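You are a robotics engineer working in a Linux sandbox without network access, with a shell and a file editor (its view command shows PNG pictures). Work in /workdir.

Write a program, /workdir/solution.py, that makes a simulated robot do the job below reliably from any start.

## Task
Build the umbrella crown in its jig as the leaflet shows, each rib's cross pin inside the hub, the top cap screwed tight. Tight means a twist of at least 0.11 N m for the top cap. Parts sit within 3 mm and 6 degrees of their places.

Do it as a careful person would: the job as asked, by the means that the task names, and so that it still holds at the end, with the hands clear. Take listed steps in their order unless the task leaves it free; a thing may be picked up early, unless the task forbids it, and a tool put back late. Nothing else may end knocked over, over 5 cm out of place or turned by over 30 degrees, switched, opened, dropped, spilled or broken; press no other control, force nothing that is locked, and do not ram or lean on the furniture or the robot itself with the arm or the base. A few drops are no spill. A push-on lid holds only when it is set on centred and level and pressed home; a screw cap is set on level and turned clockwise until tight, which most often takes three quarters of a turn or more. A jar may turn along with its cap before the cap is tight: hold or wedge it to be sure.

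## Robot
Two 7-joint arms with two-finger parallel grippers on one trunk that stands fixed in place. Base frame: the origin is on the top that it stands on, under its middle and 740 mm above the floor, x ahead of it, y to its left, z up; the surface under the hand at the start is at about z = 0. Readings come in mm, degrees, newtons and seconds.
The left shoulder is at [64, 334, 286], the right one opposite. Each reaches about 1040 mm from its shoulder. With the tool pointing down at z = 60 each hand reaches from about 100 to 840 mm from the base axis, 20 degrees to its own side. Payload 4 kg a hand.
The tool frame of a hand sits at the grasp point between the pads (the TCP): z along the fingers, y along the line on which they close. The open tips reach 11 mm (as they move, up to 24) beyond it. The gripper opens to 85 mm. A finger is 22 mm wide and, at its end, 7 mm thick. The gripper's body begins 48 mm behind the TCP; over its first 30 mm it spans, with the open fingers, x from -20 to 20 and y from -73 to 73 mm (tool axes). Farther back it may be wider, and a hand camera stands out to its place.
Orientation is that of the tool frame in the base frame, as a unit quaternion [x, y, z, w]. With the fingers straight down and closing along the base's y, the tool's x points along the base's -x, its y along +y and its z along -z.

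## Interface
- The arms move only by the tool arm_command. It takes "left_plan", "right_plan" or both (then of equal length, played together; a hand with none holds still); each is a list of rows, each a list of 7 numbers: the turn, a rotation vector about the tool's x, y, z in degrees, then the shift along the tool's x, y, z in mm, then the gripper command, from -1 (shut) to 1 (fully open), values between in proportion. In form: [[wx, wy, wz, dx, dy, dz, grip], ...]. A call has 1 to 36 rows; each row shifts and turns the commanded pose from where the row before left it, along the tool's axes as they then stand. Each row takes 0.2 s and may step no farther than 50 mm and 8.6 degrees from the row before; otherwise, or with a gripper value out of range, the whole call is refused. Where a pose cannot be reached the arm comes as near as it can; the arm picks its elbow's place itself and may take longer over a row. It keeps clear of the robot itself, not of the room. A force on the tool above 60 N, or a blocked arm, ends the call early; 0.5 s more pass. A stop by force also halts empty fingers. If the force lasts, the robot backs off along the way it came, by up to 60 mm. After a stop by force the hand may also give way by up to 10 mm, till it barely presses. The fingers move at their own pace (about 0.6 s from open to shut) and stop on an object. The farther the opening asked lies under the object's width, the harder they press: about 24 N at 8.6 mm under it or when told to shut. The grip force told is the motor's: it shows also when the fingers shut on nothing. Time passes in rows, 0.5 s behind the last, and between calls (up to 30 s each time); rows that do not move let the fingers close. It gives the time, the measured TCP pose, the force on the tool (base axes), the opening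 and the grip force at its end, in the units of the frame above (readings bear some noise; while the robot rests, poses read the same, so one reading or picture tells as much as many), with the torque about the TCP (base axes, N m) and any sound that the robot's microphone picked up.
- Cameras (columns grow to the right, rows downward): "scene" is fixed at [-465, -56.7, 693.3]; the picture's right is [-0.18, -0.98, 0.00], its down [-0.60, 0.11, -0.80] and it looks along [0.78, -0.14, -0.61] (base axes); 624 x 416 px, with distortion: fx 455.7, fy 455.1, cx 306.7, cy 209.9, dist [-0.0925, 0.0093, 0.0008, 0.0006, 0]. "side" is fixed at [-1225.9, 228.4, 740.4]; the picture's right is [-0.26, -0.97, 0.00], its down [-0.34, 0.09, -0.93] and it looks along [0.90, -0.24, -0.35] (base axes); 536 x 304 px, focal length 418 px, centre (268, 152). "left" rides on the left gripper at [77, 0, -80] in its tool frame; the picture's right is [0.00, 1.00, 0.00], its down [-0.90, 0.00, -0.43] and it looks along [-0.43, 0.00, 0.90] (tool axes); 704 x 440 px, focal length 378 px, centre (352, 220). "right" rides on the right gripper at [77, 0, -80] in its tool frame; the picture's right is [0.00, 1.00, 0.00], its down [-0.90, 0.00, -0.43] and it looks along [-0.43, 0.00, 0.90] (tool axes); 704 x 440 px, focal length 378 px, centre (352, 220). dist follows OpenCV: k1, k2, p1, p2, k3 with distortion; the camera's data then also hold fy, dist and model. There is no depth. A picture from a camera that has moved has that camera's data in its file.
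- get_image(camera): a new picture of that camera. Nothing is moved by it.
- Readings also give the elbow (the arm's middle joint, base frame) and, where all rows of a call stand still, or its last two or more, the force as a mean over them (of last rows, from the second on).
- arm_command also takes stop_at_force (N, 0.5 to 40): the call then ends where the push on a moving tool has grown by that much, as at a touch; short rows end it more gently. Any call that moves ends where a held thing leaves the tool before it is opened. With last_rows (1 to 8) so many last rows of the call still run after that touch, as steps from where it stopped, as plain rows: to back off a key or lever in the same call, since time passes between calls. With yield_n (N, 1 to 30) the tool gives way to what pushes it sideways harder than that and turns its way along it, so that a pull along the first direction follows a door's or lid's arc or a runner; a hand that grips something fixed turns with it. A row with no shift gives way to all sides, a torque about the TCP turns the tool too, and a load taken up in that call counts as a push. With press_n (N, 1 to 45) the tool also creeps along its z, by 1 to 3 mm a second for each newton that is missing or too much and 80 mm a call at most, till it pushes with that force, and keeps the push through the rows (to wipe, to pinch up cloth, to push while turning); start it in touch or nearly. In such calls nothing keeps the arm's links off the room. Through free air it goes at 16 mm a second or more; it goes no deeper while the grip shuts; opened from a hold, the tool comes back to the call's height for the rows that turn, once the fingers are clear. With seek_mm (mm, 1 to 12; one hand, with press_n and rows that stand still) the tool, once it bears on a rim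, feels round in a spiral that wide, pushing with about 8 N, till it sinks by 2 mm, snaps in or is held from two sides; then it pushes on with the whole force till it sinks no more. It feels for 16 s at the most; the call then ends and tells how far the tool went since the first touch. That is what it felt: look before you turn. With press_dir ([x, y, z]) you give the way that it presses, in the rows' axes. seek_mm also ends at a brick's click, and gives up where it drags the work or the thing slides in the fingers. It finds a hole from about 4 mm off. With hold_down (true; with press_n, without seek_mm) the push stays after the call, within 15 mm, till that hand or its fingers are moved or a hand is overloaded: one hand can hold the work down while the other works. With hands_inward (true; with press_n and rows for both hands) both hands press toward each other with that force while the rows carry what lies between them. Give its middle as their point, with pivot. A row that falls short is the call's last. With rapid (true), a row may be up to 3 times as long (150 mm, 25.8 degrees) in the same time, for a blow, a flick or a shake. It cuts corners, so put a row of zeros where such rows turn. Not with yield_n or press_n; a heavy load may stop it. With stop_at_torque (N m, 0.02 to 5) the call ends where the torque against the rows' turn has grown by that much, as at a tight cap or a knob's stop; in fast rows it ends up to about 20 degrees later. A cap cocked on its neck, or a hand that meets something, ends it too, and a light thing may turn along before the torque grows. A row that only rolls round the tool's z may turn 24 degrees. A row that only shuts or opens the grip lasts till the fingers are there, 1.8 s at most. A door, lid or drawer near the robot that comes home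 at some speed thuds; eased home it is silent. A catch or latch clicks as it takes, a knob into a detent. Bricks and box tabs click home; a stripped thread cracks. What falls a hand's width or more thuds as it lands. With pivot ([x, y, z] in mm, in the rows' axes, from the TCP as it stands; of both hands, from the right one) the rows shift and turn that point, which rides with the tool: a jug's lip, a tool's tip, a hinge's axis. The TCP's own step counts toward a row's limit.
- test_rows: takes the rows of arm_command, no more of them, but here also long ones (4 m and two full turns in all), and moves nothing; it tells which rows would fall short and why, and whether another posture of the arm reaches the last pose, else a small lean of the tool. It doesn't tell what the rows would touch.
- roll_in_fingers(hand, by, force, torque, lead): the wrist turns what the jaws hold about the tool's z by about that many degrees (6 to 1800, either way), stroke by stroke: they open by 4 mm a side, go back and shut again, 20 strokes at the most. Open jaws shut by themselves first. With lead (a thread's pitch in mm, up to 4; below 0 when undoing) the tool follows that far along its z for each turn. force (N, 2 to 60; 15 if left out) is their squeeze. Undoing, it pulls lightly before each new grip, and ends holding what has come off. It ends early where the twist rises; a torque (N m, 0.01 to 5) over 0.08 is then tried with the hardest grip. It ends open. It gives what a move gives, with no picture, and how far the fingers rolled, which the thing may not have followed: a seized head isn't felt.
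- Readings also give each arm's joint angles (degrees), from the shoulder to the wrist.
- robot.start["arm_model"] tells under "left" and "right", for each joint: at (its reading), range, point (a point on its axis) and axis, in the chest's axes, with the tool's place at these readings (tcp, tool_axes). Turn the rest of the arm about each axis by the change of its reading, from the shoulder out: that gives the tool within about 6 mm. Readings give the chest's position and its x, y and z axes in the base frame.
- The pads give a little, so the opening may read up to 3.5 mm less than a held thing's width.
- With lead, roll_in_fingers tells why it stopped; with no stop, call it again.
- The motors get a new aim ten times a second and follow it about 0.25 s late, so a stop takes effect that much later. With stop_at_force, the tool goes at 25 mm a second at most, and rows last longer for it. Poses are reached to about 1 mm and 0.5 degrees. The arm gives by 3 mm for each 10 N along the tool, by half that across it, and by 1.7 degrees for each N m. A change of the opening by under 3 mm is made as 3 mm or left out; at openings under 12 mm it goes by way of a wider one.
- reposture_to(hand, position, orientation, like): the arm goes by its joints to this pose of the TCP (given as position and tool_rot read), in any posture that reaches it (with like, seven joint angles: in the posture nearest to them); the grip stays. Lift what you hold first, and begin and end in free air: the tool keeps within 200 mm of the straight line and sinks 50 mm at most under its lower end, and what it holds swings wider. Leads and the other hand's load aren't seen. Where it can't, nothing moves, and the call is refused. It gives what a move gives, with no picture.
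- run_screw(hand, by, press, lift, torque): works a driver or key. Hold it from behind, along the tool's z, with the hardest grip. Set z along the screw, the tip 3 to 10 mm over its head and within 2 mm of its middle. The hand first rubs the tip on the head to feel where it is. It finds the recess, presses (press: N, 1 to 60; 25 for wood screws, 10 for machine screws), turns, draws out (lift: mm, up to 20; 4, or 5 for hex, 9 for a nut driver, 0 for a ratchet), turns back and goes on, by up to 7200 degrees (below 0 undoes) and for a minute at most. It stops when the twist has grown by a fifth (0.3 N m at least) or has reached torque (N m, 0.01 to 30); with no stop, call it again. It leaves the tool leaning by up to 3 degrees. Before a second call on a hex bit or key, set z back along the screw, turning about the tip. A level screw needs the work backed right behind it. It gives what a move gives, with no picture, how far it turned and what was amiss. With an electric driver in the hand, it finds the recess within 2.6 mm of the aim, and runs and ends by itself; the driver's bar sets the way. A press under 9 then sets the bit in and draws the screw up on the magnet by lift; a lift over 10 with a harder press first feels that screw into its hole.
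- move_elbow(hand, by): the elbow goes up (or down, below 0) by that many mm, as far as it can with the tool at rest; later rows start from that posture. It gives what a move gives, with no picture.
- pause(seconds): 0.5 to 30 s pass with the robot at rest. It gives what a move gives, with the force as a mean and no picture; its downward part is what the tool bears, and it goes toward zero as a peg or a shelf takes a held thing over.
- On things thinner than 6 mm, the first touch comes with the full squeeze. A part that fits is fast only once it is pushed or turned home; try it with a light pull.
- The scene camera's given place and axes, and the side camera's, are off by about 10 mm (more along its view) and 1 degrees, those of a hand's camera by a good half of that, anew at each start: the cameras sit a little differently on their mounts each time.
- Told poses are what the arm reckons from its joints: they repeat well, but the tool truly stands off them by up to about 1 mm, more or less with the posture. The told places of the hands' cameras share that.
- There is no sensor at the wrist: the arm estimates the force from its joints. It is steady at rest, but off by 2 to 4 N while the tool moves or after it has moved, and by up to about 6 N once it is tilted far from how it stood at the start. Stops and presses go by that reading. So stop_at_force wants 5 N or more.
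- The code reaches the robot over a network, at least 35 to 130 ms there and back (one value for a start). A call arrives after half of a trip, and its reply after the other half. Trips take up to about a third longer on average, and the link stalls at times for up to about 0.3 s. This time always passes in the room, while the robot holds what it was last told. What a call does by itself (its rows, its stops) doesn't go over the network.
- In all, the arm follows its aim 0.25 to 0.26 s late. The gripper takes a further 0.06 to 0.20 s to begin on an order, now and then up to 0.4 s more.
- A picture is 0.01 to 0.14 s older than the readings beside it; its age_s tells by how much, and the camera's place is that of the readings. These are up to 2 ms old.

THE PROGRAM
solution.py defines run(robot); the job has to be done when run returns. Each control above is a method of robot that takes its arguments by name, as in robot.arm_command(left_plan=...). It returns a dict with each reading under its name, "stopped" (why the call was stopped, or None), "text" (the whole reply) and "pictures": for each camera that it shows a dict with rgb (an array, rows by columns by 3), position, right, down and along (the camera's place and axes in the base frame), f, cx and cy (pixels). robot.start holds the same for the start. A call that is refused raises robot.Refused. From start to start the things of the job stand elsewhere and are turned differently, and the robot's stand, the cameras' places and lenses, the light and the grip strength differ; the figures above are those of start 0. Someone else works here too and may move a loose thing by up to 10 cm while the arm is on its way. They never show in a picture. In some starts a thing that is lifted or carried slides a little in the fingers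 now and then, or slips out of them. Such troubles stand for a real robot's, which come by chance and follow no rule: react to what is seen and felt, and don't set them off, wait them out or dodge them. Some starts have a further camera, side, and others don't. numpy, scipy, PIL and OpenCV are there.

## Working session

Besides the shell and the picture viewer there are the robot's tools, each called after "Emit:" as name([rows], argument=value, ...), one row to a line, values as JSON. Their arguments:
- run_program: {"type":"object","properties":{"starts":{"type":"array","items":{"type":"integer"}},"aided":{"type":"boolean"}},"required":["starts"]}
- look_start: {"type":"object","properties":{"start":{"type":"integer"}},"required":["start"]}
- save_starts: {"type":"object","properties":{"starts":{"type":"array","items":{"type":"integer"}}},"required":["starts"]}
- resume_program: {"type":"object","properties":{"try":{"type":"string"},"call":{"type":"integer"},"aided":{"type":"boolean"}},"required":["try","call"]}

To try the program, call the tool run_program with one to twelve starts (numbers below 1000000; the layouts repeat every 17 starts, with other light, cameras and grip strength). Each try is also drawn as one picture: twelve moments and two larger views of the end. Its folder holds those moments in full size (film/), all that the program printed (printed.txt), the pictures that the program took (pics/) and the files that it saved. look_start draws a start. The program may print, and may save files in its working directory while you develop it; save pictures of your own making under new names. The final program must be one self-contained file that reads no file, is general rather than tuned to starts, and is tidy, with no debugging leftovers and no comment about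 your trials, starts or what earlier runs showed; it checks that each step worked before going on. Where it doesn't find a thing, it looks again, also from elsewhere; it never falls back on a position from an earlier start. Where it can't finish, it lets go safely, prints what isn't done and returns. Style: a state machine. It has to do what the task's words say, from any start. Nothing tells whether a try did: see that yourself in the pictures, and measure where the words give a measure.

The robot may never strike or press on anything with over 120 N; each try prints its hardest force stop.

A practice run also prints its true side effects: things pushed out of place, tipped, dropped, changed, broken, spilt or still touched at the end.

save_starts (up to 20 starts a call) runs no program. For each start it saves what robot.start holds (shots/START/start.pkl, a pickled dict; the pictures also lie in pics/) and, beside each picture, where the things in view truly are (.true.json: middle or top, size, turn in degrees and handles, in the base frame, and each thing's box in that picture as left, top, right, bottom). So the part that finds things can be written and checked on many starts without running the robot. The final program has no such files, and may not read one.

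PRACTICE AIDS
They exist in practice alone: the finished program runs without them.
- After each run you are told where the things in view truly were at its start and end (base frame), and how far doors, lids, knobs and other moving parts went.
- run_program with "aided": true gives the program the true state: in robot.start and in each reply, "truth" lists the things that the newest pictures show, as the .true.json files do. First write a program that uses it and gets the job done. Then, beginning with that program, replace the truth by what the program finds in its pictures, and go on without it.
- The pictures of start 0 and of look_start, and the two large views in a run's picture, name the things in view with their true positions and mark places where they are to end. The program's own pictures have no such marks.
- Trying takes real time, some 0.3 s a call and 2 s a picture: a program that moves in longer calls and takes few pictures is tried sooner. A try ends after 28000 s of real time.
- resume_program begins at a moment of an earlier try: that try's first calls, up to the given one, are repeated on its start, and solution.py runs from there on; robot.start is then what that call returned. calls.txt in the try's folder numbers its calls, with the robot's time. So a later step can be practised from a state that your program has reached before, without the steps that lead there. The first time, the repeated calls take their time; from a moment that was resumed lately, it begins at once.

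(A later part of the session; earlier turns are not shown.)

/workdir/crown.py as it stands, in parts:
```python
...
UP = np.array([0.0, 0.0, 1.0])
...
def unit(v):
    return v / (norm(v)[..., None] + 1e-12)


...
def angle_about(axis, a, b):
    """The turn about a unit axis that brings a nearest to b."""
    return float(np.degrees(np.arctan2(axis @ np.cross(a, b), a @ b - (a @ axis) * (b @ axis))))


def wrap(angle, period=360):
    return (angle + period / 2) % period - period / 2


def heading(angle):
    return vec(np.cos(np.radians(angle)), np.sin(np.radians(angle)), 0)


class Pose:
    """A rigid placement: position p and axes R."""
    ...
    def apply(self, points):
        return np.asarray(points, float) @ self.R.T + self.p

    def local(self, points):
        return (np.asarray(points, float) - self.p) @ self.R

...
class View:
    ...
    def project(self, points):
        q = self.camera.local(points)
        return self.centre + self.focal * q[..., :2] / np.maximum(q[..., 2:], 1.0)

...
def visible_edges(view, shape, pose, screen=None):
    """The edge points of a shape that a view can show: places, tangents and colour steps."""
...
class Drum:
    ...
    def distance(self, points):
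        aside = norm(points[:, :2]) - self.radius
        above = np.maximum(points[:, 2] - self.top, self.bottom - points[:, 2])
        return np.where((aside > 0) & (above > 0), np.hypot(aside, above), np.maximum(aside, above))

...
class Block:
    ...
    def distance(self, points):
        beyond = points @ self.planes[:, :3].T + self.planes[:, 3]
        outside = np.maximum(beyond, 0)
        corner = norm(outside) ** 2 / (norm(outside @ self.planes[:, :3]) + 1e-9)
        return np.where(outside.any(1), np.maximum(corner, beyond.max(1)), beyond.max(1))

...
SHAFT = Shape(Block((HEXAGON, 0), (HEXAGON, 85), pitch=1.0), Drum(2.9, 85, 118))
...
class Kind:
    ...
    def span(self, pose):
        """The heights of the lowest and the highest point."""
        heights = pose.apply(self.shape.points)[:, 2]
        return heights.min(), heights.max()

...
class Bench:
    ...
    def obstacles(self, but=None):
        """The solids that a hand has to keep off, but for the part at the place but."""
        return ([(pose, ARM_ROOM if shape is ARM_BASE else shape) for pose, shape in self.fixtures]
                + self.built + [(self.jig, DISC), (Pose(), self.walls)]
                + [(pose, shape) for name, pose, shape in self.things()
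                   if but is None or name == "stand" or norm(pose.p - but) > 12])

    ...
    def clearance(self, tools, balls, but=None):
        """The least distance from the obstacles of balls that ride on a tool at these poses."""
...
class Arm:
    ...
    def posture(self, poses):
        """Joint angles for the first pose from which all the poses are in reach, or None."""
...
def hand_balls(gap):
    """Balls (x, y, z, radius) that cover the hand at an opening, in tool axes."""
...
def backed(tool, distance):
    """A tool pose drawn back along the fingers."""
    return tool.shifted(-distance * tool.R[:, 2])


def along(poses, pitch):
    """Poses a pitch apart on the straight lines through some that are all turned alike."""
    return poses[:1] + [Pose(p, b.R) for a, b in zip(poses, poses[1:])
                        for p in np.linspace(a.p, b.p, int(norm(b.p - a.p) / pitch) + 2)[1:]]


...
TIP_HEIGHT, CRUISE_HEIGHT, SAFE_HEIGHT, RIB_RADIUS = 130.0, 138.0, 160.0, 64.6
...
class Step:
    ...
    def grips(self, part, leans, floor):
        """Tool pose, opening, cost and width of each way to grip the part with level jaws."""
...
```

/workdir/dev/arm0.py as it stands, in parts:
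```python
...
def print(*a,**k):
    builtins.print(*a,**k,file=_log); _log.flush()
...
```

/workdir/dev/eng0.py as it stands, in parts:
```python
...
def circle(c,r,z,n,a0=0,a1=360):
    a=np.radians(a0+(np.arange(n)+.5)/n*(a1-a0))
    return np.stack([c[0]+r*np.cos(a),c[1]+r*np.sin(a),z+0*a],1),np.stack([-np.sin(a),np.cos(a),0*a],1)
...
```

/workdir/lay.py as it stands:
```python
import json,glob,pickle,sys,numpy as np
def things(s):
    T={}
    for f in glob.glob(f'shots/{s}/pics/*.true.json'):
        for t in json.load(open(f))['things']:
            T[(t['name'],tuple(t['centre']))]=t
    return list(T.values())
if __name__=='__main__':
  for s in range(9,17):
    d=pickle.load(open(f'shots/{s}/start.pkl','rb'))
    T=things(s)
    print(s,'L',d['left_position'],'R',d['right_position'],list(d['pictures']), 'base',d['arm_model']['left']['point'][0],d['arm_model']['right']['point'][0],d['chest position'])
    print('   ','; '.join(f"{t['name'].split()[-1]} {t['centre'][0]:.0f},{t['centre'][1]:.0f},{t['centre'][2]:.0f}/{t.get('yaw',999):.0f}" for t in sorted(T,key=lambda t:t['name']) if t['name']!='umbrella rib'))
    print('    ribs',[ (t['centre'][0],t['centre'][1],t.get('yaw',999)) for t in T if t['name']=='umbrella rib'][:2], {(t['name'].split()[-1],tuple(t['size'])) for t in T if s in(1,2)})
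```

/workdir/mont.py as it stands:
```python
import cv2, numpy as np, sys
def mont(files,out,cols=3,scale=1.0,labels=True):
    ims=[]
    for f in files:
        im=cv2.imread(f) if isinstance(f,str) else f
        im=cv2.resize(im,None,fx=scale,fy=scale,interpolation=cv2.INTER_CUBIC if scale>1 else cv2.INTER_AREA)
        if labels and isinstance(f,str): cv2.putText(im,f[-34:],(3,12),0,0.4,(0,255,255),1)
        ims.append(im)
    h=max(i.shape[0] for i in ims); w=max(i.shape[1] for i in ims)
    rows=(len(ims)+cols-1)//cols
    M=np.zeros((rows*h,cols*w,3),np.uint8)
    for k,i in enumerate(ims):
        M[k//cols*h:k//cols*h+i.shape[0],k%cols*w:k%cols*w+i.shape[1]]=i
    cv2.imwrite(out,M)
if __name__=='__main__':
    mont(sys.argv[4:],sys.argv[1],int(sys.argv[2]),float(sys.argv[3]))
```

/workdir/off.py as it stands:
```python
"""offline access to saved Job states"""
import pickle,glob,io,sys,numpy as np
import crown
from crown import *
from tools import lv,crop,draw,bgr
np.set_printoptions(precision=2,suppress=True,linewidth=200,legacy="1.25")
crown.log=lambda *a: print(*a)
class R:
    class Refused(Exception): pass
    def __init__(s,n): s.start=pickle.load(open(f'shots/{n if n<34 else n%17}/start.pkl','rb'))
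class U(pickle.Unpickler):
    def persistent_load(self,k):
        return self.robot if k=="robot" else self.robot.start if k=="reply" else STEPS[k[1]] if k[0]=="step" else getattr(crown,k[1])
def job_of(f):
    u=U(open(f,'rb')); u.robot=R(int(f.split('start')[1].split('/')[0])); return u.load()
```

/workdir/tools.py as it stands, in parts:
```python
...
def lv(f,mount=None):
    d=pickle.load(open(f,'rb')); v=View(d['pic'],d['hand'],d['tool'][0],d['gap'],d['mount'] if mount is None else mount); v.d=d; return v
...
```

```bash
cd /workdir && cat tools.py | head -70; python3 - <<'E'
from off import *
import cv2
d='runs/027_start346/'
j=job_of(d+'s0049_carry.pkl'); j2=job_of(d+'s0053_seat.pkl')
ims=[]
for n,held in ((14,j.held),(15,j.held),(15,j2.held)):
    v=lv(d+f'v{n:03d}.pkl') if True else None
    im=cv2.resize(v.rgb.astype(np.uint8)[120:440,232:472],None,fx=2,fy=2)[...,::-1].copy()
    pts=visible_edges(v,SHAFT,v.tool@held)[0]
    for p in v.project((v.tool@held).apply(pts))[::2]:
        cv2.circle(im,(int((p[0]-232+.5)*2),int((p[1]-120+.5)*2)),0,(0,255,0),-1)
    ims.append(im)
cv2.imwrite('v/a.png',np.hstack(ims))
E
```

```text
import pickle,glob,sys,importlib,cv2,numpy as np
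from crown import *
from mont import mont
np.set_printoptions(precision=2,suppress=True,linewidth=180)
def lv(f,mount=None):
    d=pickle.load(open(f,'rb')); v=View(d['pic'],d['hand'],d['tool'][0],d['gap'],d['mount'] if mount is None else mount); v.d=d; return v
def bgr(v,g=1): return (255*(v.rgb[:,:,::-1]/255)**g).astype(np.uint8)
def lastrun(s): return sorted(glob.glob(f'runs/*_start{s}'))[-1]
def lo(f,mount,gap=85):
    """old-format pickle"""
    p=list(pickle.load(open(f,'rb'))['pictures'].values())[0]
    return View(p,'left',gap,mount)
def crop(v,X,half=70,s=3,g=0.7,marks=()):
    u=v.project(np.array(X,float)); M=np.array([[s,0,-s*(u[0]-half)],[0,s,-s*(u[1]-half)]],float)
    im=cv2.warpAffine(bgr(v,g),M,(int(2*half*s),int(2*half*s)),flags=cv2.INTER_CUBIC)
    for P,col in marks:
        for q in (v.project(P) if P.shape[-1]==3 else P): cv2.circle(im,tuple((16*(M@[*q,1])).astype(int)),12,col,-1,cv2.LINE_AA,4)
    return im
def draw(v,shape,pose,half=60,s=3,g=0.7,screen=None,at=None):
    P=pose.apply(visible_edges(v,shape,pose,screen)[0])
    return crop(v,P.mean(0) if at is None else at,half,s,g,[(P,(0,255,0))])
def pfit(views,make,q0,starts,free,names,reaches=(4,3,2,1.5,1.5),spread=(3,3,0,0,0,0),own=False):
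    """fit shape params q (make(q)->shape with constant point count via fixed sampling is not needed: uses nearest-edge re-association)"""
    from scipy.optimize import least_squares
    from scipy.spatial import cKDTree
    q=np.array(q0,float); poses=list(starts)
    for reach in reaches:
        sh=make(q)
        poses=[fit([v],sh,p,spread,reaches=(reach,reach)).pose for v,p in zip(views,poses)]
        ms=[match_edges(v,sh,p,reach) for v,p in zip(views,poses)]
        def res(x):
            qq=q.copy(); qq[free]+=x[:len(free)]; s2=make(qq); out=[]
            for i,((v,pts,found,across,w),p) in enumerate(zip(ms,poses)):
                P,T,_=s2.outline(p.local(v.camera.p)); j=cKDTree(P).query(pts)[1]
                Q=P[j]+T[j]*((pts-P[j])*T[j]).sum(1)[:,None]
                d=x[len(free)+2*i:len(free)+2*i+2]
                out.append(((v.project(p.apply(Q)+[*d,0])-found)*across).sum(1)*np.sqrt(w))
            return np.concatenate(out+[0.3*x])
        r=least_squares(res,np.zeros(len(free)+2*len(views)),loss='cauchy',f_scale=max(.35,reach/4),diff_step=None,x_scale=1,max_nfev=8,jac=lambda x:np.stack([(res(x+0.02*e)-res(x-0.02*e))/0.04 for e in np.eye(len(x))],1))
        q[free]+=r.x[:len(free)]
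    sh=make(q); fits=[fit([v],sh,p,spread) for v,p in zip(views,poses)]
    print(dict(zip(names,q.round(2).tolist())),[(f.pose.p.round(1).tolist(),round(f.support,2)) for f in fits])
    return sh,[f.pose for f in fits]
def rect(v,pose,hx,hy,s=16,g=0.8,tick=2):
    """rectified view of plane z=0 of pose; x right, y up"""
    xs=np.arange(-hx,hx,1/s); ys=np.arange(hy,-hy,-1/s)
    P=pose.apply(np.stack([*np.meshgrid(xs,ys),np.zeros((len(ys),len(xs)))],-1))
    im=cv2.remap(bgr(v,g),v.project(P).astype(np.float32),None,cv2.INTER_CUBIC)
    for x in np.arange(-(hx//tick)*tick,hx,tick):
        for y in np.arange(-(hy//tick)*tick,hy,tick):
            big=x%10==0 and y%10==0
            cv2.circle(im,(int((x+hx)*s),int((hy-y)*s)),2 if big else 1,(0,0,255) if big else (255,0,0),-1)
    return im
import lay
def survey_sets():
    cals=pickle.load(open('v/cals.pkl','rb'))
    for r in sorted(glob.glob('runs/009*')+glob.glob('runs/010*'),key=lambda r:int(r.split('start')[1])%17):
        s=int(r.split('start')[1]); V=[lv(f) for f in sorted(glob.glob(r+'/v*.pkl'))]
        for v in V: v.set_mount(cals[r,v.hand][0])
        T=pickle.load(open('v/truth.pkl','rb'))[s%17]
        _,p,y=cals[r,'left']
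        yield s,V,T,upright(p,y)
import re
def runviews(run):
    """list of (state, stepname, sector, view file) in order"""
    out=[];st=None;step=(None,0)
    for l in open(run+'/log.txt'):
        if l.startswith('   > '): st=l.split()[1]
        elif l.startswith('STEP'): step=(l.split()[1],int(l.split()[2]))
        elif l.startswith('   [v'): out.append((st,*step,run+'/'+l.split()[0][1:-1]+'.pkl'))
```

View /workdir/v/a.png

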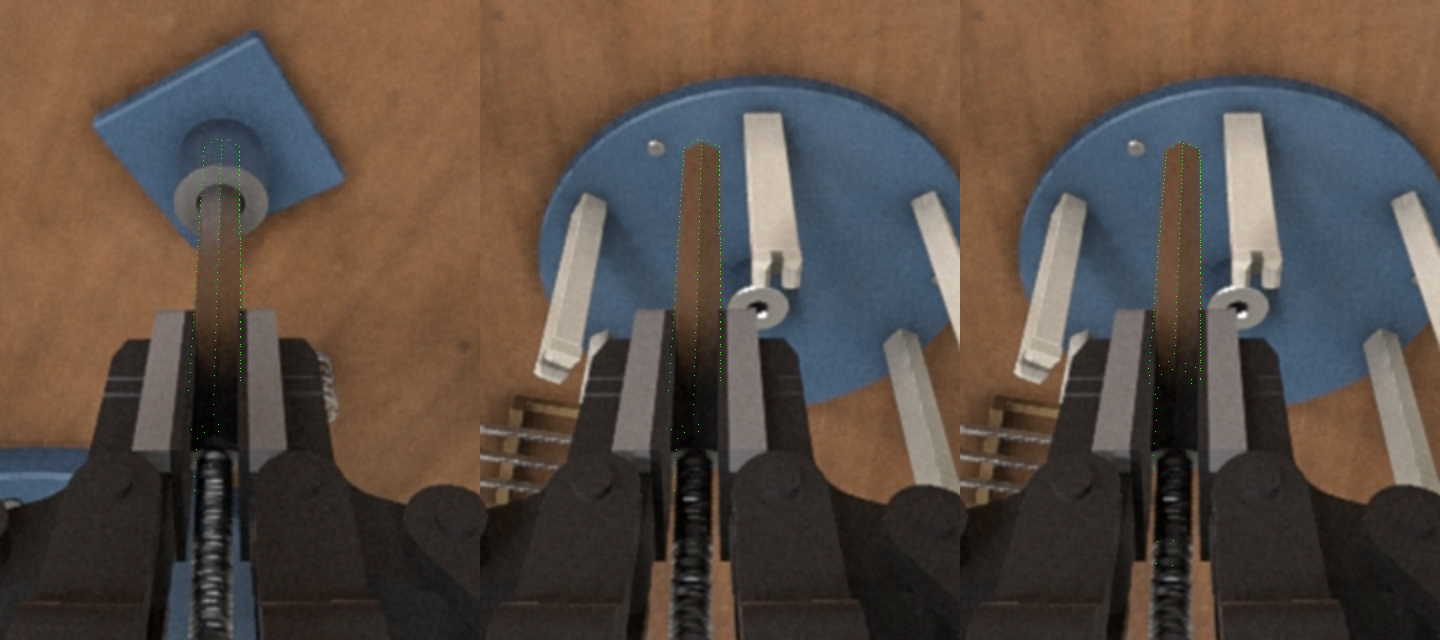

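```bash
cd /workdir && sed -n '/^STEP washer/,$p' runs/027_start351/log.txt | grep -v '^   \[v' | cut -c1-200 | grep -v "^   \. " | head -70
```

```text
STEP washer 0
PLAN True None
PLAN False None
PLAN True None
PLAN False ('left', array([109.96, 199.65,  27.39]), 75, 24, 37.6, 39, array([ 90.,  14.,   0., 122.,   7.,  67.,  11.]))
   > approach call 310
REFIND [([112.2, 202.7, 0.0], 0.0, 0.79)]
   > descend call 313
PLAN True None
PLAN False None
PLAN True None
PLAN False None
TROUBLE there is no room to grip the washer
   > recover call 313
   > choose call 314
STEP washer 0
   > search call 314
SEARCH [112.25 202.72   0.  ] [([111.8, 202.5, 0.0], 0, 0.75, 0.86)]
   > choose call 326
STEP washer 0
PLAN True None
PLAN False None
PLAN True None
PLAN False ('right', array([114.49, 203.03,  26.76]), -169, 12, 37.6, 45, array([ 94.,  34.,   0.,  83.,  14.,  62., -90.]))
   > approach call 326
CAL right [-1.58  2.01  0.45 -0.25  0.26 -0.12] [229.92 155.45   0.  ] 30.17700616922723 0.8438926275123173
REFIND []
NEAR [-0.06  0.09  0.  ] 0 1.0
   > descend call 343
PLAN True None
PLAN False None
PLAN True None
PLAN False None
TROUBLE there is no room to grip the washer
   > recover call 343
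   > choose call 344
STEP washer 0
   > search call 344
SEARCH [111.7 202.6   0. ] [([111.8, 202.6, 0.0], 0, 0.76, 0.85)]
   > choose call 359
STEP washer 0
PLAN True None
PLAN False None
PLAN True None
PLAN False ('right', array([114.57, 203.09,  26.76]), -170, 12, 37.6, 45, array([ 94.,  35.,   0.,  83.,  14.,  62., -91.]))
   > approach call 359
TROUBLE the right arm stopped: it fell short of its aim
   > recover call 363
   > choose call 364
STEP washer 0
PLAN True None
PLAN False None
PLAN True None
PLAN False ('right', array([113.96, 204.4 ,  26.76]), -140, 12, 37.6, 37, array([ 92.,  29.,   0.,  93.,  12.,  51., -59.]))
   > approach call 364
REFIND []
NEAR [-0.14  0.05  0.  ] 0 0.94
   > descend call 368
PLAN True None
PLAN False None
PLAN True None
PLAN False None
TROUBLE there is no room to grip the washer
   > recover call 368
   > choose call 369
STEP washer 0
   > search call 369
SEARCH [111.69 202.66   0.  ] [([111.7, 202.6, 0.0], 0, 0.78, 0.87)]
   > choose call 384
STEP washer 0
```

View /workdir/runs/027_start351/film.png

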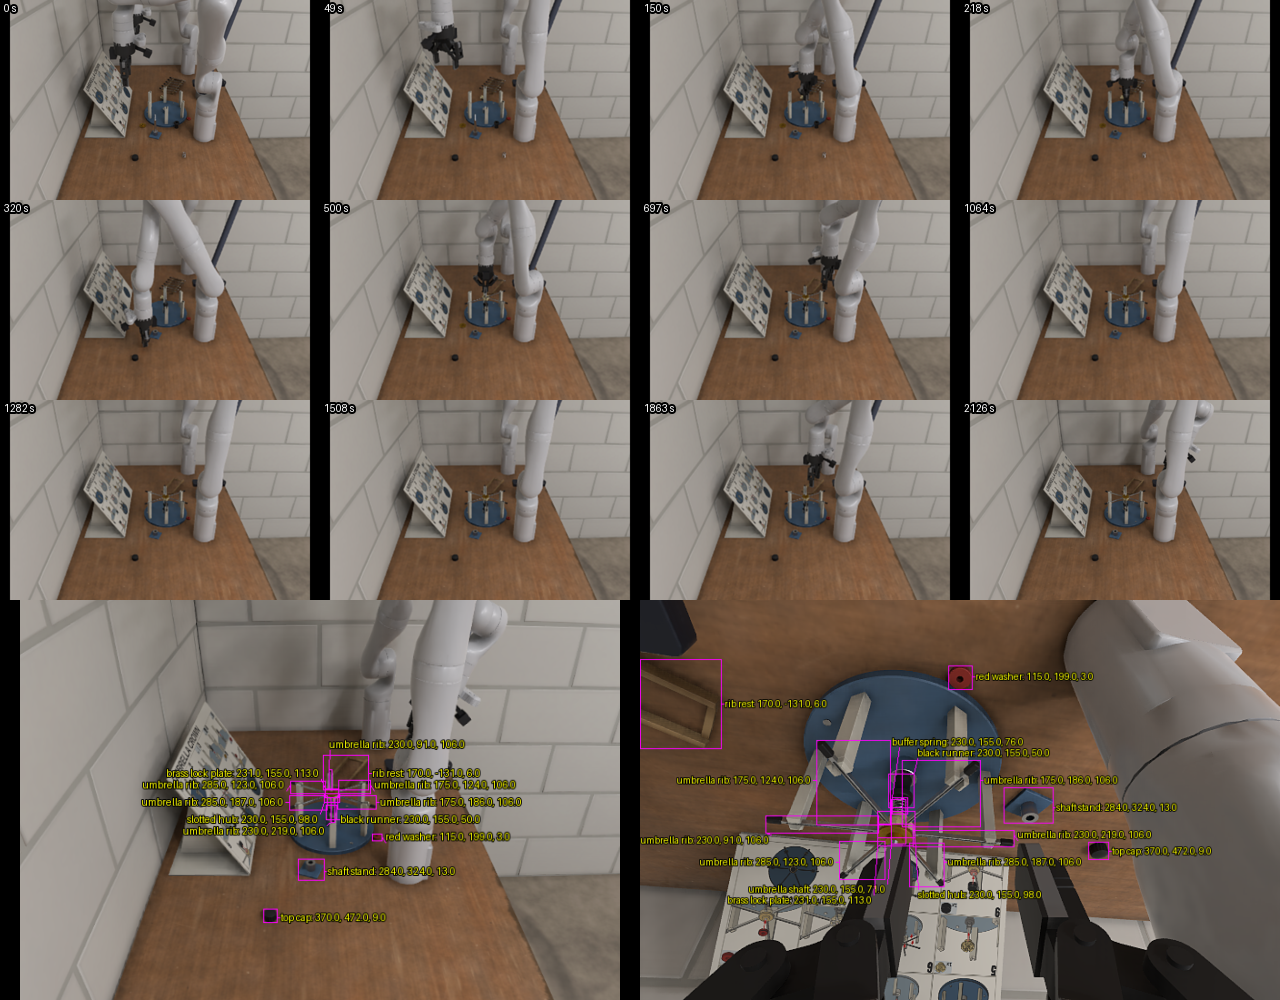

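```bash
cd /workdir && cat > t4.py <<'E'
from off import *
import sys
j=job_of(sys.argv[1])
step,bench=j.step,j.bench
part=j.sighting.pose; print(part.p, bench.jig.p, bench.jig.yaw)
low,high=step.kind.span(part)
clear=max(high+90,SAFE_HEIGHT)
res=[]
obs=bench.obstacles(part.p)
names={id(v):k for k,v in vars(crown).items() if isinstance(v,(Shape,Drum))}
for tool,opening,cost,width in step.grips(part,crown.LEANS,0):
    way=[backed(tool,(clear+24-tool.p[2])/max(.85,-tool.R[2,2])),tool]
    balls=hand_balls(opening); tools=along(way,12)
    c=np.concatenate([t.apply(balls[:,:3]) for t in tools]); r=np.tile(balls[:,3],len(tools))
    ds=[(s.distance(p.local(c))-r) for p,s in obs]
    k=int(np.argmin([d.min() for d in ds])); i=ds[k].argmin()
    out=way[0].p-way[1].p
    pc=bench.clearance(along([Pose(9*unit(out)),Pose(out)],5),step.balls(part),part.p)
    res.append((ds[k].min(),round(wrap(tool.yaw+180)),round(angle_about(heading(tool.yaw+90+180),-UP,tool.R[:,2])),opening,names.get(id(obs[k][1]),'walls'),balls[i%len(balls)].round(),i//len(balls),len(tools),round(pc,1),way))
res.sort(key=lambda r:-r[0])
for r in res[:int(sys.argv[2])]:
    print(round(r[0],1),*r[1:-1],[(a.hand[0],None if q is None else q.round()) for a in j.arms for q in [a.posture(r[-1])]])
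E
python3 t4.py runs/027_start351/s0343_descend.pkl 40
```

```text
[111.7 202.6   0. ] [230.05 155.35   0.  ] 30.080370694763282
-3.3 -169 24 29.6 DISC [ 0. 18. 19.  4.] 15 16 5.8 [('r', array([ 106.,   36.,    0.,   85.,   27.,   64., -108.])), ('l', None)]
-3.3 11 -24 29.6 DISC [  0. -18.  19.   4.] 15 16 5.8 [('r', array([106.,  36.,   0.,  85.,  27.,  64.,  72.])), ('l', None)]
-4.3 -169 24 37.6 DISC [ 0. 22. 18.  4.] 15 16 5.8 [('r', array([ 106.,   36.,    0.,   85.,   27.,   64., -108.])), ('l', None)]
-4.3 -154 24 37.6 DISC [ 0. 22. 18.  4.] 15 16 5.2 [('r', array([106.,  30.,   0.,  96.,  30.,  54., -98.])), ('l', None)]
-4.3 11 -24 37.6 DISC [  0. -22.  18.   4.] 15 16 5.8 [('r', array([106.,  36.,   0.,  85.,  27.,  64.,  72.])), ('l', None)]
-4.3 26 -24 37.6 DISC [  0. -22.  18.   4.] 15 16 5.2 [('r', array([106.,  30.,   0.,  96.,  30.,  54.,  82.])), ('l', None)]
-5.0 41 -24 29.6 DISC [  0. -18.  19.   4.] 15 16 4.4 [('r', array([103.,  25.,   0., 105.,  32.,  43.,  95.])), ('l', None)]
-5.0 -154 24 29.6 DISC [ 0. 18. 19.  4.] 15 16 5.2 [('r', array([106.,  30.,   0.,  96.,  30.,  54., -98.])), ('l', None)]
-5.0 26 -24 29.6 DISC [  0. -18.  19.   4.] 15 16 5.2 [('r', array([106.,  30.,   0.,  96.,  30.,  54.,  82.])), ('l', None)]
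-5.0 -139 24 29.6 DISC [ 0. 18. 19.  4.] 15 16 4.4 [('r', array([103.,  25.,   0., 105.,  32.,  43., -85.])), ('l', None)]
-5.4 -169 12 29.6 DISC [ 7. 18. 19.  4.] 14 15 4.2 [('r', array([ 94.,  35.,   0.,  83.,  14.,  62., -90.])), ('l', None)]
-5.6 -169 12 37.6 DISC [ 0. 22. 18.  4.] 14 15 4.2 [('r', array([ 94.,  35.,   0.,  83.,  14.,  62., -90.])), ('l', None)]
-6.2 -154 12 37.6 DISC [ 0. 22. 18.  4.] 14 15 3.9 [('r', array([ 94.,  32.,   0.,  88.,  13.,  56., -75.])), ('l', None)]
-6.4 -124 36 29.6 DISC [-7. 18. 19.  4.] 16 17 3.9 [('r', array([ 112.,   18.,    0.,  127.,   69.,   32., -116.])), ('l', None)]
-6.8 56 -24 29.6 DISC [  7. -18.  19.   4.] 15 16 3.5 [('r', array([ 99.,  20.,   0., 113.,  31.,  33., 113.])), ('l', None)]
-6.8 -124 24 29.6 DISC [-7. 18. 19.  4.] 15 16 3.5 [('r', array([ 99.,  20.,   0., 113.,  31.,  33., -67.])), ('l', None)]
-6.9 -154 12 29.6 DISC [ 0. 18. 19.  4.] 14 15 3.9 [('r', array([ 94.,  32.,   0.,  88.,  13.,  56., -75.])), ('l', None)]
-6.9 -124 12 29.6 DISC [ 0. 18. 19.  4.] 14 15 3.1 [('r', array([ 90.,  27.,   0.,  96.,   9.,  47., -40.])), ('l', None)]
-6.9 -139 12 29.6 DISC [ 0. 18. 19.  4.] 14 15 3.5 [('r', array([ 92.,  29.,   0.,  93.,  12.,  51., -59.])), ('l', None)]
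-7.1 -124 36 37.6 DISC [-7. 22. 18.  4.] 16 17 3.9 [('r', array([ 112.,   18.,    0.,  127.,   69.,   32., -116.])), ('l', None)]
-7.2 41 -24 37.6 DISC [  7. -22.  18.   4.] 15 16 4.4 [('r', array([103.,  25.,   0., 105.,  32.,  43.,  95.])), ('l', None)]
-7.2 71 -24 37.6 DISC [  7. -22.  18.   4.] 15 16 2.6 [('r', array([ 92.,  17.,   0., 118.,  21.,  24., 141.])), ('l', None)]
-7.2 -124 24 37.6 DISC [-7. 22. 18.  4.] 15 16 3.5 [('r', array([ 99.,  20.,   0., 113.,  31.,  33., -67.])), ('l', None)]
-7.2 -109 24 37.6 DISC [-7. 22. 18.  4.] 15 16 2.6 [('r', array([ 92.,  17.,   0., 118.,  21.,  24., -39.])), ('l', None)]
-7.2 56 -24 37.6 DISC [  7. -22.  18.   4.] 15 16 3.5 [('r', array([ 99.,  20.,   0., 113.,  31.,  33., 113.])), ('l', None)]
-7.2 -139 24 37.6 DISC [-7. 22. 18.  4.] 15 16 4.4 [('r', array([103.,  25.,   0., 105.,  32.,  43., -85.])), ('l', None)]
-7.4 71 -24 29.6 DISC [  7. -18.  19.   4.] 15 16 2.6 [('r', array([ 92.,  17.,   0., 118.,  21.,  24., 141.])), ('l', None)]
-7.4 -109 24 29.6 DISC [-7. 18. 19.  4.] 15 16 2.6 [('r', array([ 92.,  17.,   0., 118.,  21.,  24., -39.])), ('l', None)]
-7.4 -109 36 29.6 DISC [-7. 18. 19.  4.] 16 17 2.5 [('r', array([100.,  13.,   0., 136., -86., -17.,  61.])), ('l', None)]
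-7.6 -124 12 37.6 DISC [-7. 22. 18.  4.] 14 15 3.1 [('r', array([ 90.,  27.,   0.,  96.,   9.,  47., -40.])), ('l', None)]
-7.6 -139 12 37.6 DISC [-7. 22. 18.  4.] 14 15 3.5 [('r', array([ 92.,  29.,   0.,  93.,  12.,  51., -59.])), ('l', None)]
-7.6 -109 36 37.6 JIG [  0.  48. -58.  19.] 11 17 2.5 [('r', array([100.,  13.,   0., 136., -86., -17.,  61.])), ('l', None)]
-8.4 -109 12 29.6 JIG [  0.  30. -18.  14.] 14 15 2.6 [('r', array([ 87.,  26.,   0.,  98.,   5.,  44., -20.])), ('l', None)]
-8.4 71 -12 29.6 RIB_BULK [-42. -12. -83.  19.] 14 15 2.6 [('r', array([ 87.,  26.,   0.,  98.,   5.,  44., 160.])), ('l', None)]
-8.5 86 -24 29.6 JIG [  0. -30. -18.  14.] 15 16 1.6 [('r', array([ 108.,   17.,   30.,  120.,  -28.,   23., -151.])), ('l', array([ 83.,  15.,   0., 121.,   5.,  68.,   8.]))]
-8.5 -94 24 29.6 JIG [  0.  30. -18.  14.] 15 16 1.6 [('r', array([ 84.,  16.,   0., 119.,  -2.,  21.,   4.])), ('l', array([ 108.,   16.,   30.,  122.,   -1.,   67., -162.]))]
-9.0 71 -12 37.6 JIG [  0. -34. -19.  14.] 14 15 2.6 [('r', array([ 87.,  26.,   0.,  98.,   5.,  44., 160.])), ('l', None)]
-9.0 -109 12 37.6 JIG [  0.  34. -19.  14.] 14 15 2.6 [('r', array([ 87.,  26.,   0.,  98.,   5.,  44., -20.])), ('l', None)]
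-9.9 -94 36 37.6 RIB_BULK [   0.    0. -112.   46.] 15 17 0.6 [('r', array([ 83.,  11.,   0., 139.,  17.,  -6., -14.])), ('l', array([ 107.,   31.,   30.,  107.,   -4.,   80., -159.]))]
-9.9 -94 36 29.6 RIB_BULK [   0.    0. -112.   46.] 15 17 0.6 [('r', array([ 83.,  11.,   0., 139.,  17.,  -6., -14.])), ('l', array([ 107.,   31.,   30.,  107.,   -4.,   80., -159.]))]
```

```bash
cd /workdir && sed -n '/^STEP plate/,$p' runs/027_start354/log.txt | grep -v '^   \[v' | cut -c1-190 | awk '/^PLAN True None/{next} {print}' | head -40; echo ......; sed -n '/^STEP plate/,$p' runs/027_start354/log.txt | grep -v '^   \[v\|^   \. \|PLAN True None' | cut -c1-150 | sed -n 34,110p
```

```text
STEP plate 0
PLAN False ('right', array([143.1 , 527.34,  30.76]), 120, 36, 32.8, 23, array([  72.,   64.,    0.,   45.,  -34.,   51., -115.]))
   > approach call 262
   . r t469.0 aim [174.99 472.1  160.  ] y120 t36 err [-0.39  0.1   0.3 ] F[ 0.4 -3.  -0.5] g14.7 q[  72   62    0   41  -32   55 -119]  
   . r t470.4 aim [174.99 472.1  118.55] y120 t36 err [ 0.21 -0.1   0.05] F[-0.8 -1.7 -1.1] g32.7 q[  72   64   -1   44  -33   51 -116]  
REFIND [([140.6, 535.7, 0.0], 0.0, 0.33)]
   > descend call 265
PLAN False ('right', array([143.41, 525.21,  29.76]), 105, 44, 32.8, 25, array([ 74.,  56.,   0.,  72., -60.,  24., -99.]))
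   . r t472.7 aim [164.69 439.76 360.  ] y120 t36 err [ 0.01 -0.76 -0.5 ] F[-0.4 -1.8 -2.5] g32.7 q[  73   53    3   23  -29   79 -132]  
   . r t474.9 aim [163.14 451.61 360.  ] y105 t44 err [-0.34  0.09  0.  ] F[ 0.4 -1.1 -1.5] g32.7 q[  75   42    1   51  -28   51 -138]  
   . r t477.5 aim [163.14 451.61 108.67] y105 t44 err [-0.14 -0.11 -0.87] F[ 0.4 -0.7  0.5] g32.7 q[  67   57  -15   72  -38   18 -113]  
   . r t479.2 aim [147.59 509.62  46.48] y105 t44 err [ 0.11 -0.22 -0.58] F[ 0.1 -0.2 -0.1] g32.7 q[  73   68  -11   57  -36   20 -118]  
NEAR [-0.42  0.36  0.  ] 0 0.74
   > grasp call 270
   . r t480.1 aim [144.47 520.04  35.69] y105 t44 err [-0.07  0.26  0.61] F[ 0.  -1.4 -0.1] g32.7 q[  74   70  -10   53  -36   21 -119]  
   . r t481.3 aim [142.99 525.57  29.76] y105 t44 err [ 0.11 -0.57 -0.76] F[-1.1 -1.6  1.5] g32.7 q[  74   72   -9   52  -36   22 -120]  
   . r t482.7 aim [142.99 525.57  29.76] y105 t44 err [ 0.41 -0.07  0.14] F[ 0.  -2.5  0.8] g17.1 q[  74   72   -9   51  -36   22 -120]  
GRIP 17.1 [ 0.41 -0.07  0.14]
   . r t484.3 aim [162.71 451.97 108.67] y105 t44 err [-0.31 -0.77 -0.37] F[-0.6  0.  -1.4] g17.1 q[  67   57  -15   72  -37   18 -114]  
   > route call 275
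PLAN True ('right', array([189.89, 244.92,  28.92]), -180, 0, 32.8, 1, array([ 77.,  44.,   0.,  64.,  -0.,  72., -77.]))
SPOT [189.89 244.92   0.  ] [182.07 237.06  29.9 ] 44 [  94.   38.    0.  112.  -85.  -32. -135.]
   > set_down call 275
NOWAY there is no free way for the hand
   . r t489.8 aim [162.71 451.97 360.  ] y105 t44 err [-0.51 -0.37 -0.4 ] F[ 1.1 -1.5 -0.6] g17.1 q[  75   42    1   51  -28   51 -139]  
   SWING REFUSED [  75.   42.    1.   51.  -28.   51. -139.] [329.89 154.92 360.  ] [61. 35.  0. 47. -0. 97.  0.] it found no way there; nothing moved
NOWAY it found no way there; nothing moved
TROUBLE it found no way there; nothing moved
   > recover call 277
   . r t490.8 aim [162.71 451.97 360.  ] y105 t44 err [-0.01 -0.67 -0.2 ] F[ 1.  -1.5 -2.1] g17.1 q[  75   42    1   51  -28   51 -139]  
   > route call 278
PLAN True ('right', array([189.89, 244.92,  28.92]), -180, 0, 32.8, 1, array([ 77.,  44.,   0.,  64.,  -0.,  72., -77.]))
SPOT [189.89 244.92   0.  ] [182.07 237.06  29.9 ] 44 [  94.   38.    0.  112.  -85.  -32. -135.]
   > set_down call 278
NOWAY there is no free way for the hand
   SWING REFUSED [  75.   42.    1.   51.  -28.   51. -139.] [329.89 154.92 300.  ] [61. 35.  0. 59. -0. 86.  0.] it found no way there; nothing moved
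NOWAY it found no way there; nothing moved
TROUBLE it found no way there; nothing moved
   > recover call 279
   . r t494.5 aim [162.71 451.97 360.  ] y105 t44 err [-0.01 -0.67 -0.1 ] F[ 0.9 -1.5 -2. ] g17.1 q[  75   42    1   51  -28   51 -139]  
......
NOWAY it found no way there; nothing moved
TROUBLE it found no way there; nothing moved
   > recover call 281
   > route call 282
PLAN True ('right', array([189.89, 244.92,  28.92]), -180, 0, 32.8, 1, array([ 77.,  44.,   0.,  64.,  -0.,  72., -77.]))
SPOT [189.89 244.92   0.  ] [182.07 237.06  29.9 ] 44 [  94.   38.    0.  112.  -85.  -32. -135.]
   > set_down call 282
NOWAY there is no free way for the hand
   SWING REFUSED [  75.   42.    1.   51.  -28.   51. -139.] [329.89 154.92 300.  ] [61. 35.  0. 59. -0. 86.  0.] it found no way there; nothing moved
NOWAY it found no way there; nothing moved
TROUBLE it found no way there; nothing moved
   > recover call 283
   > lay_aside call 284
PLAN False ('right', array([186.67, 306.79,  30.67]), 150, 12, 32.8, 16, array([ 71.,  53.,   0.,  59., -13.,  67., -97.]))
SPOT [189.89 304.92   0.  ] [187.03 294.21  29.9 ] 44 [ 91.  39.  15. 111.  17. -14. 154.]
   > set_down call 284
NOWAY there is no free way for the hand
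   SWING REFUSED [  75.   42.    1.   51.  -28.   51. -139.] [329.89 154.92 300.  ] [61. 35.  0. 59. -0. 86.  0.] it found no way there; nothing moved
NOWAY it found no way there; nothing moved
TROUBLE it found no way there; nothing moved
   > recover call 285
   > route call 286
PLAN True ('right', array([189.89, 244.92,  28.92]), -180, 0, 32.8, 1, array([ 77.,  44.,   0.,  64.,  -0.,  72., -77.]))
SPOT [189.89 244.92   0.  ] [182.07 237.06  29.9 ] 44 [  94.   38.    0.  112.  -85.  -32. -135.]
   > set_down call 286
NOWAY there is no free way for the hand
   SWING REFUSED [  75.   42.    1.   51.  -28.   51. -139.] [329.89 154.92 300.  ] [61. 35.  0. 59. -0. 86.  0.] it found no way there; nothing moved
NOWAY it found no way there; nothing moved
TROUBLE it found no way there; nothing moved
   > recover call 287
   > route call 288
PLAN True ('right', array([189.89, 244.92,  28.92]), -180, 0, 32.8, 1, array([ 77.,  44.,   0.,  64.,  -0.,  72., -77.]))
SPOT [189.89 244.92   0.  ] [182.07 237.06  29.9 ] 44 [  94.   38.    0.  112.  -85.  -32. -135.]
   > set_down call 288
NOWAY there is no free way for the hand
   SWING REFUSED [  75.   42.    1.   51.  -28.   51. -139.] [329.89 154.92 300.  ] [61. 35.  0. 59. -0. 86.  0.] it found no way there; nothing moved
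NOWAY it found no way there; nothing moved
TROUBLE it found no way there; nothing moved
   > recover call 289
   > route call 290
PLAN True ('right', array([189.89, 244.92,  28.92]), -180, 0, 32.8, 1, array([ 77.,  44.,   0.,  64.,  -0.,  72., -77.]))
SPOT [189.89 244.92   0.  ] [182.07 237.06  29.9 ] 44 [  94.   38.    0.  112.  -85.  -32. -135.]
   > set_down call 290
NOWAY there is no free way for the hand
   SWING REFUSED [  75.   42.    1.   51.  -28.   51. -139.] [329.89 154.92 300.  ] [61. 35.  0. 59. -0. 86.  0.] it found no way there; nothing moved
NOWAY it found no way there; nothing moved
TROUBLE it found no way there; nothing moved
   > recover call 291
   > lay_aside call 292
PLAN False ('right', array([186.67, 306.79,  30.67]), 150, 12, 32.8, 16, array([ 71.,  53.,   0.,  59., -13.,  67., -97.]))
SPOT [189.89 304.92   0.  ] [187.03 294.21  29.9 ] 44 [ 91.  39.  15. 111.  17. -14. 154.]
   > set_down call 292
NOWAY there is no free way for the hand
   SWING REFUSED [  75.   42.    1.   51.  -28.   51. -139.] [329.89 154.92 300.  ] [61. 35.  0. 59. -0. 86.  0.] it found no way there; nothing moved
NOWAY it found no way there; nothing moved
TROUBLE it found no way there; nothing moved
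   > recover call 293
   > route call 294
PLAN True ('right', array([189.89, 244.92,  28.92]), -180, 0, 32.8, 1, array([ 77.,  44.,   0.,  64.,  -0.,  72., -77.]))
SPOT [189.89 244.92   0.  ] [182.07 237.06  29.9 ] 44 [  94.   38.    0.  112.  -85.  -32. -135.]
   > set_down call 294
NOWAY there is no free way for the hand
   SWING REFUSED [  75.   42.    1.   51.  -28.   51. -139.] [329.89 154.92 300.  ] [61. 35.  0. 59. -0. 86.  0.] it found no way there; nothing moved
NOWAY it found no way there; nothing moved
TROUBLE it found no way there; nothing moved
   > recover call 295
   > route call 296
PLAN True ('right', array([189.89, 244.92,  28.92]), -180, 0, 32.8, 1, array([ 77.,  44.,   0.,  64.,  -0.,  72., -77.]))
SPOT [189.89 244.92   0.  ] [182.07 237.06  29.9 ] 44 [  94.   38.    0.  112.  -85.  -32. -135.]
   > set_down call 296
NOWAY there is no free way for the hand
   SWING REFUSED [  75.   42.    1.   51.  -28.   51. -139.] [329.89 154.92 300.  ] [61. 35.  0. 59. -0. 86.  0.] it found no way there; nothing moved
NOWAY it found no way there; nothing moved
TROUBLE it found no way there; nothing moved
   > recover call 297
   > route call 298
PLAN True ('right', array([189.89, 244.92,  28.92]), -180, 0, 32.8, 1, array([ 77.,  44.,   0.,  64.,  -0.,  72., -77.]))
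```

```bash
cd /workdir && sed -n '/^STEP plate/,$p' runs/027_start354/log.txt | grep -v '^   \[v\|PLAN True None' | cut -c1-190 > v/tmp.txt; n=$(grep -n "^DOWN\|left the tool\|lost" v/tmp.txt | head -1 | cut -d: -f1); sed -n "$((n-12)),$((n+12))p" v/tmp.txt; grep -c TROUBLE v/tmp.txt; grep "^SEARCH" v/tmp.txt | cut -c1-150 | head -8
```

```text
NOWAY there is no free way for the hand
   SWING REFUSED [  75.   42.    1.   51.  -28.   51. -139.] [329.89 154.92 300.  ] [61. 35.  0. 59. -0. 86.  0.] it found no way there; nothing moved
NOWAY it found no way there; nothing moved
TROUBLE it found no way there; nothing moved
   > recover call 323
   . r t573.5 aim [162.71 451.97 360.  ] y105 t44 err [-0.01 -0.77  0.1 ] F[ 1.  -1.7 -2.2] g17.1 q[  75   42    1   51  -28   51 -139]  
   > lay_aside call 324
PLAN False ('right', array([186.67, 306.79,  30.67]), 150, 12, 32.8, 16, array([ 71.,  53.,   0.,  59., -13.,  67., -97.]))
SPOT [189.89 304.92   0.  ] [187.03 294.21  29.9 ] 44 [ 91.  39.  15. 111.  17. -14. 154.]
   > set_down call 324
NOWAY there is no free way for the hand
   . r t576.9 aim [329.89 154.92 300.  ] y-119 t0 err [-167.19  296.18   60.2 ] F[ 0.8 -1.6 -1.8] g0.0 q[  75   42    1   51  -28   51 -139] stopped (right hand): the held thing left the too
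   SWING FAILED [329.89 154.92 300.  ] [61. 35.  0. 59. -0. 86.  0.] stopped (right hand): the held thing left the tool; the commanded pose is now the measured one
TROUBLE the right arm stopped: stopped (right hand): the held thing left the tool; the commanded pose is now the measured one
   > recover call 325
   . r t577.9 aim [162.7 451.1 360.2] y105 t44 err [0.  0.1 0. ] F[ 0.8 -1.6 -1.8] g0.0 q[  75   42    1   51  -28   51 -139]  
   . r t579.6 aim [162.7 451.1 360.2] y105 t44 err [0.  0.1 0. ] F[ 0.8 -1.4 -2. ] g28.8 q[  75   42    1   51  -28   51 -139]  
   > choose call 327
STEP plate 0
   > search call 327
   . r t583.9 aim [255.35 -77.36 790.67] y142 t47 err [-0.05 -0.24  0.13] F[ 0.2  0.2 -1.5] g28.8 q[ 57  -2   5  21   0 114 -90]  
   . r t584.9 aim [255.35 -77.36 790.67] y142 t47 err [-0.15 -0.14  0.03] F[ 0.3 -1.1 -1.4] g28.8 q[ 57  -2   5  21   0 114 -90]  
   . l t596.2 aim [189.61 465.95 210.  ] y8 t0 err [-0.11 -0.35  0.4 ] F[-1.1 -0.7 -1.1] g24.9 q[ -47  -10    0  135    0   55 -141]  
   . l t597.5 aim [189.61 465.95 210.  ] y8 t0 err [-0.01 -0.25  0.4 ] F[-1.1 -0.8 -1. ] g85.2 q[ -47  -10    0  135    0   55 -141]  
   . l t599.2 aim [189.61 465.95 360.  ] y8 t0 err [ 0.09 -0.25 -0.1 ] F[ 0.8 -0.7 -1.6] g85.2 q[ -47  -18    0  111    0   87 -141]  
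25
SEARCH [159.89 461.84   0.  ] [([49.3, 405.0, 9.0], 0, 0.78, 0.93)]
SEARCH [ 49.34 405.01   0.  ] []
SEARCH [329.89 154.92   0.  ] []
SEARCH [359.89 464.92   0.  ] []
SEARCH [ 19.89 604.92   0.  ] []
SEARCH [219.89 654.92   0.  ] []
SEARCH [149.89 254.92   0.  ] [([53.2, 400.4, 17.1], 2, 0.75, 0.7)]
SEARCH [419.89 664.92   0.  ] []
```

```bash
cd /workdir && sed -n '/^STEP spring/,/^STEP hub/p' runs/027_start353/log.txt | grep -v '^   \[v\|PLAN True None' | cut -c1-160 > v/tmp.txt; grep -n -B3 -A1 "NOWAY" v/tmp.txt | head -50; grep "^SEARCH\|^NEAR\|^REFIND\|^GRIP" v/tmp.txt
```

```text
58-   > search call 117
59-   . l t280.5 aim [301.78 271.44 210.  ] y37 t0 err [ 0.12  0.26 -0.1 ] F[ 0.1 -0.6 -0.8] g84.8 q[  1   0 -12 127   0  53 130]  
60-   . l t281.5 aim [301.78 271.44 210.  ] y37 t0 err [ 0.02  0.26 -0.1 ] F[ 0.1 -0.6 -0.8] g84.8 q[  1   0 -12 127   0  53 130]  
61:NOWAY there is no free way for the hand
62-   . l t289.4 aim [329.28 104.67 300.  ] y140 t0 err [-0.28  0.13 -0.1 ] F[ 0.9 -0.4 -2.6] g84.8 q[ 36   7  -4 100   0  73   0]  
63-   . l t290.4 aim [329.28 104.67 300.  ] y140 t0 err [-0.18  0.23 -0.1 ] F[ 1.  -0.4 -2.6] g84.8 q[ 36   7  -4 100   0  73   0]  
64:NOWAY there is no free way for the hand
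65-TROUBLE there is no free way for the hand
--
109-   . l t452.7 aim [544.35 408.19 210.  ] y-33 t0 err [-0.05  0.51  0.2 ] F[-1.1 -3.3 -1.1] g84.8 q[ -10   29   -1   86    0   65 -138]  
110-SEARCH [519.28 424.67   0.  ] []
111-   > search call 171
112:NOWAY there is no free way for the hand
113-   . l t462.1 aim [329.28 104.67 300.  ] y140 t0 err [-0.38  0.23 -0.3 ] F[0.7 0.9 1.2] g84.8 q[ 38   7  -2 100   0  73   0]  
--
119-   . l t477.5 aim [223.07 228.26 260.  ] y124 t0 err [-0.17  0.34 -0.2 ] F[ 0.8 -1.3 -1. ] g84.8 q[ 79 -18  34 128  11  68   5]  
120-   . l t483.3 aim [181.55 223.67 260.  ] y-146 t0 err [ 0.25  0.03 -0.2 ] F[0.5 0.7 1.4] g84.8 q[ 82 -22  27 130  10  70 -95]  
121-   . l t484.7 aim [181.55 223.67 210.  ] y-146 t0 err [ 0.35  0.33 -0.3 ] F[ 0.5  0.4 -0.1] g84.8 q[ 84 -18  32 138  11  57 -93]  
122:NOWAY there is no free way for the hand
123-   . l t491.6 aim [329.28 104.67 300.  ] y140 t0 err [ 0.12  0.63 -0.3 ] F[-0.7 -2.9  0.1] g84.8 q[ 43   7   4 100  -1  73   1]  
REFIND [([127.4, 419.9, 0.0], 0.0, 0.4)]
NEAR [0.13 0.19 0.  ] 0 0.66
GRIP 14.4 [ 0.27 -0.17  0.1 ]
REFIND []
NEAR [ 0.35 -0.17  0.  ] 0 0.6
NEAR [-0.32  0.87  0.  ] 0 0.03
SEARCH [339.64 334.5    0.  ] [([261.4, 300.7, -0.3], 0, 0.45, 0.79), ([272.9, 199.9, 7.0], 90, 0.22, 0.18)]
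SEARCH [329.28 104.67   0.  ] [([293.4, -54.8, 20.8], 89, 0.37, 0.56), ([280.6, 183.6, 8.3], 69, 0.4, 0.36), ([420.7, 107.5, 11.2], 69, 0.45, 0.29), ([278.3, 20
SEARCH [303.22 -52.88   0.  ] [([433.0, 118.8, 19.0], 90, 0.31, 0.34), ([227.7, -106.1, -0.3], 0, 0.24, 0.41), ([317.8, -212.7, 7.0], 90, 0.25, 0.35), ([284.5, 
SEARCH [339.28 534.67   0.  ] []
SEARCH [519.28 424.67   0.  ] []
SEARCH [139.28 314.67   0.  ] [([261.9, 301.4, -0.3], 0, 0.38, 0.75), ([281.8, 182.1, 7.0], 90, 0.31, 0.22), ([-30.6, 417.0, 7.0], 90, 0.0, 0.41), ([-14.6, 407.
SEARCH [261.91 301.37   0.  ] [([261.3, 301.1, -0.3], 0, 0.53, 0.74), ([276.5, 201.6, 7.0], 90, 0.29, 0.22)]
REFIND []
NEAR [ 0.54  0.11 -0.  ] 0 0.6
NEAR [-1.29  0.52 -0.  ] 0 0.54
GRIP 14.4 [ 0.07  0.04 -0.17]
```

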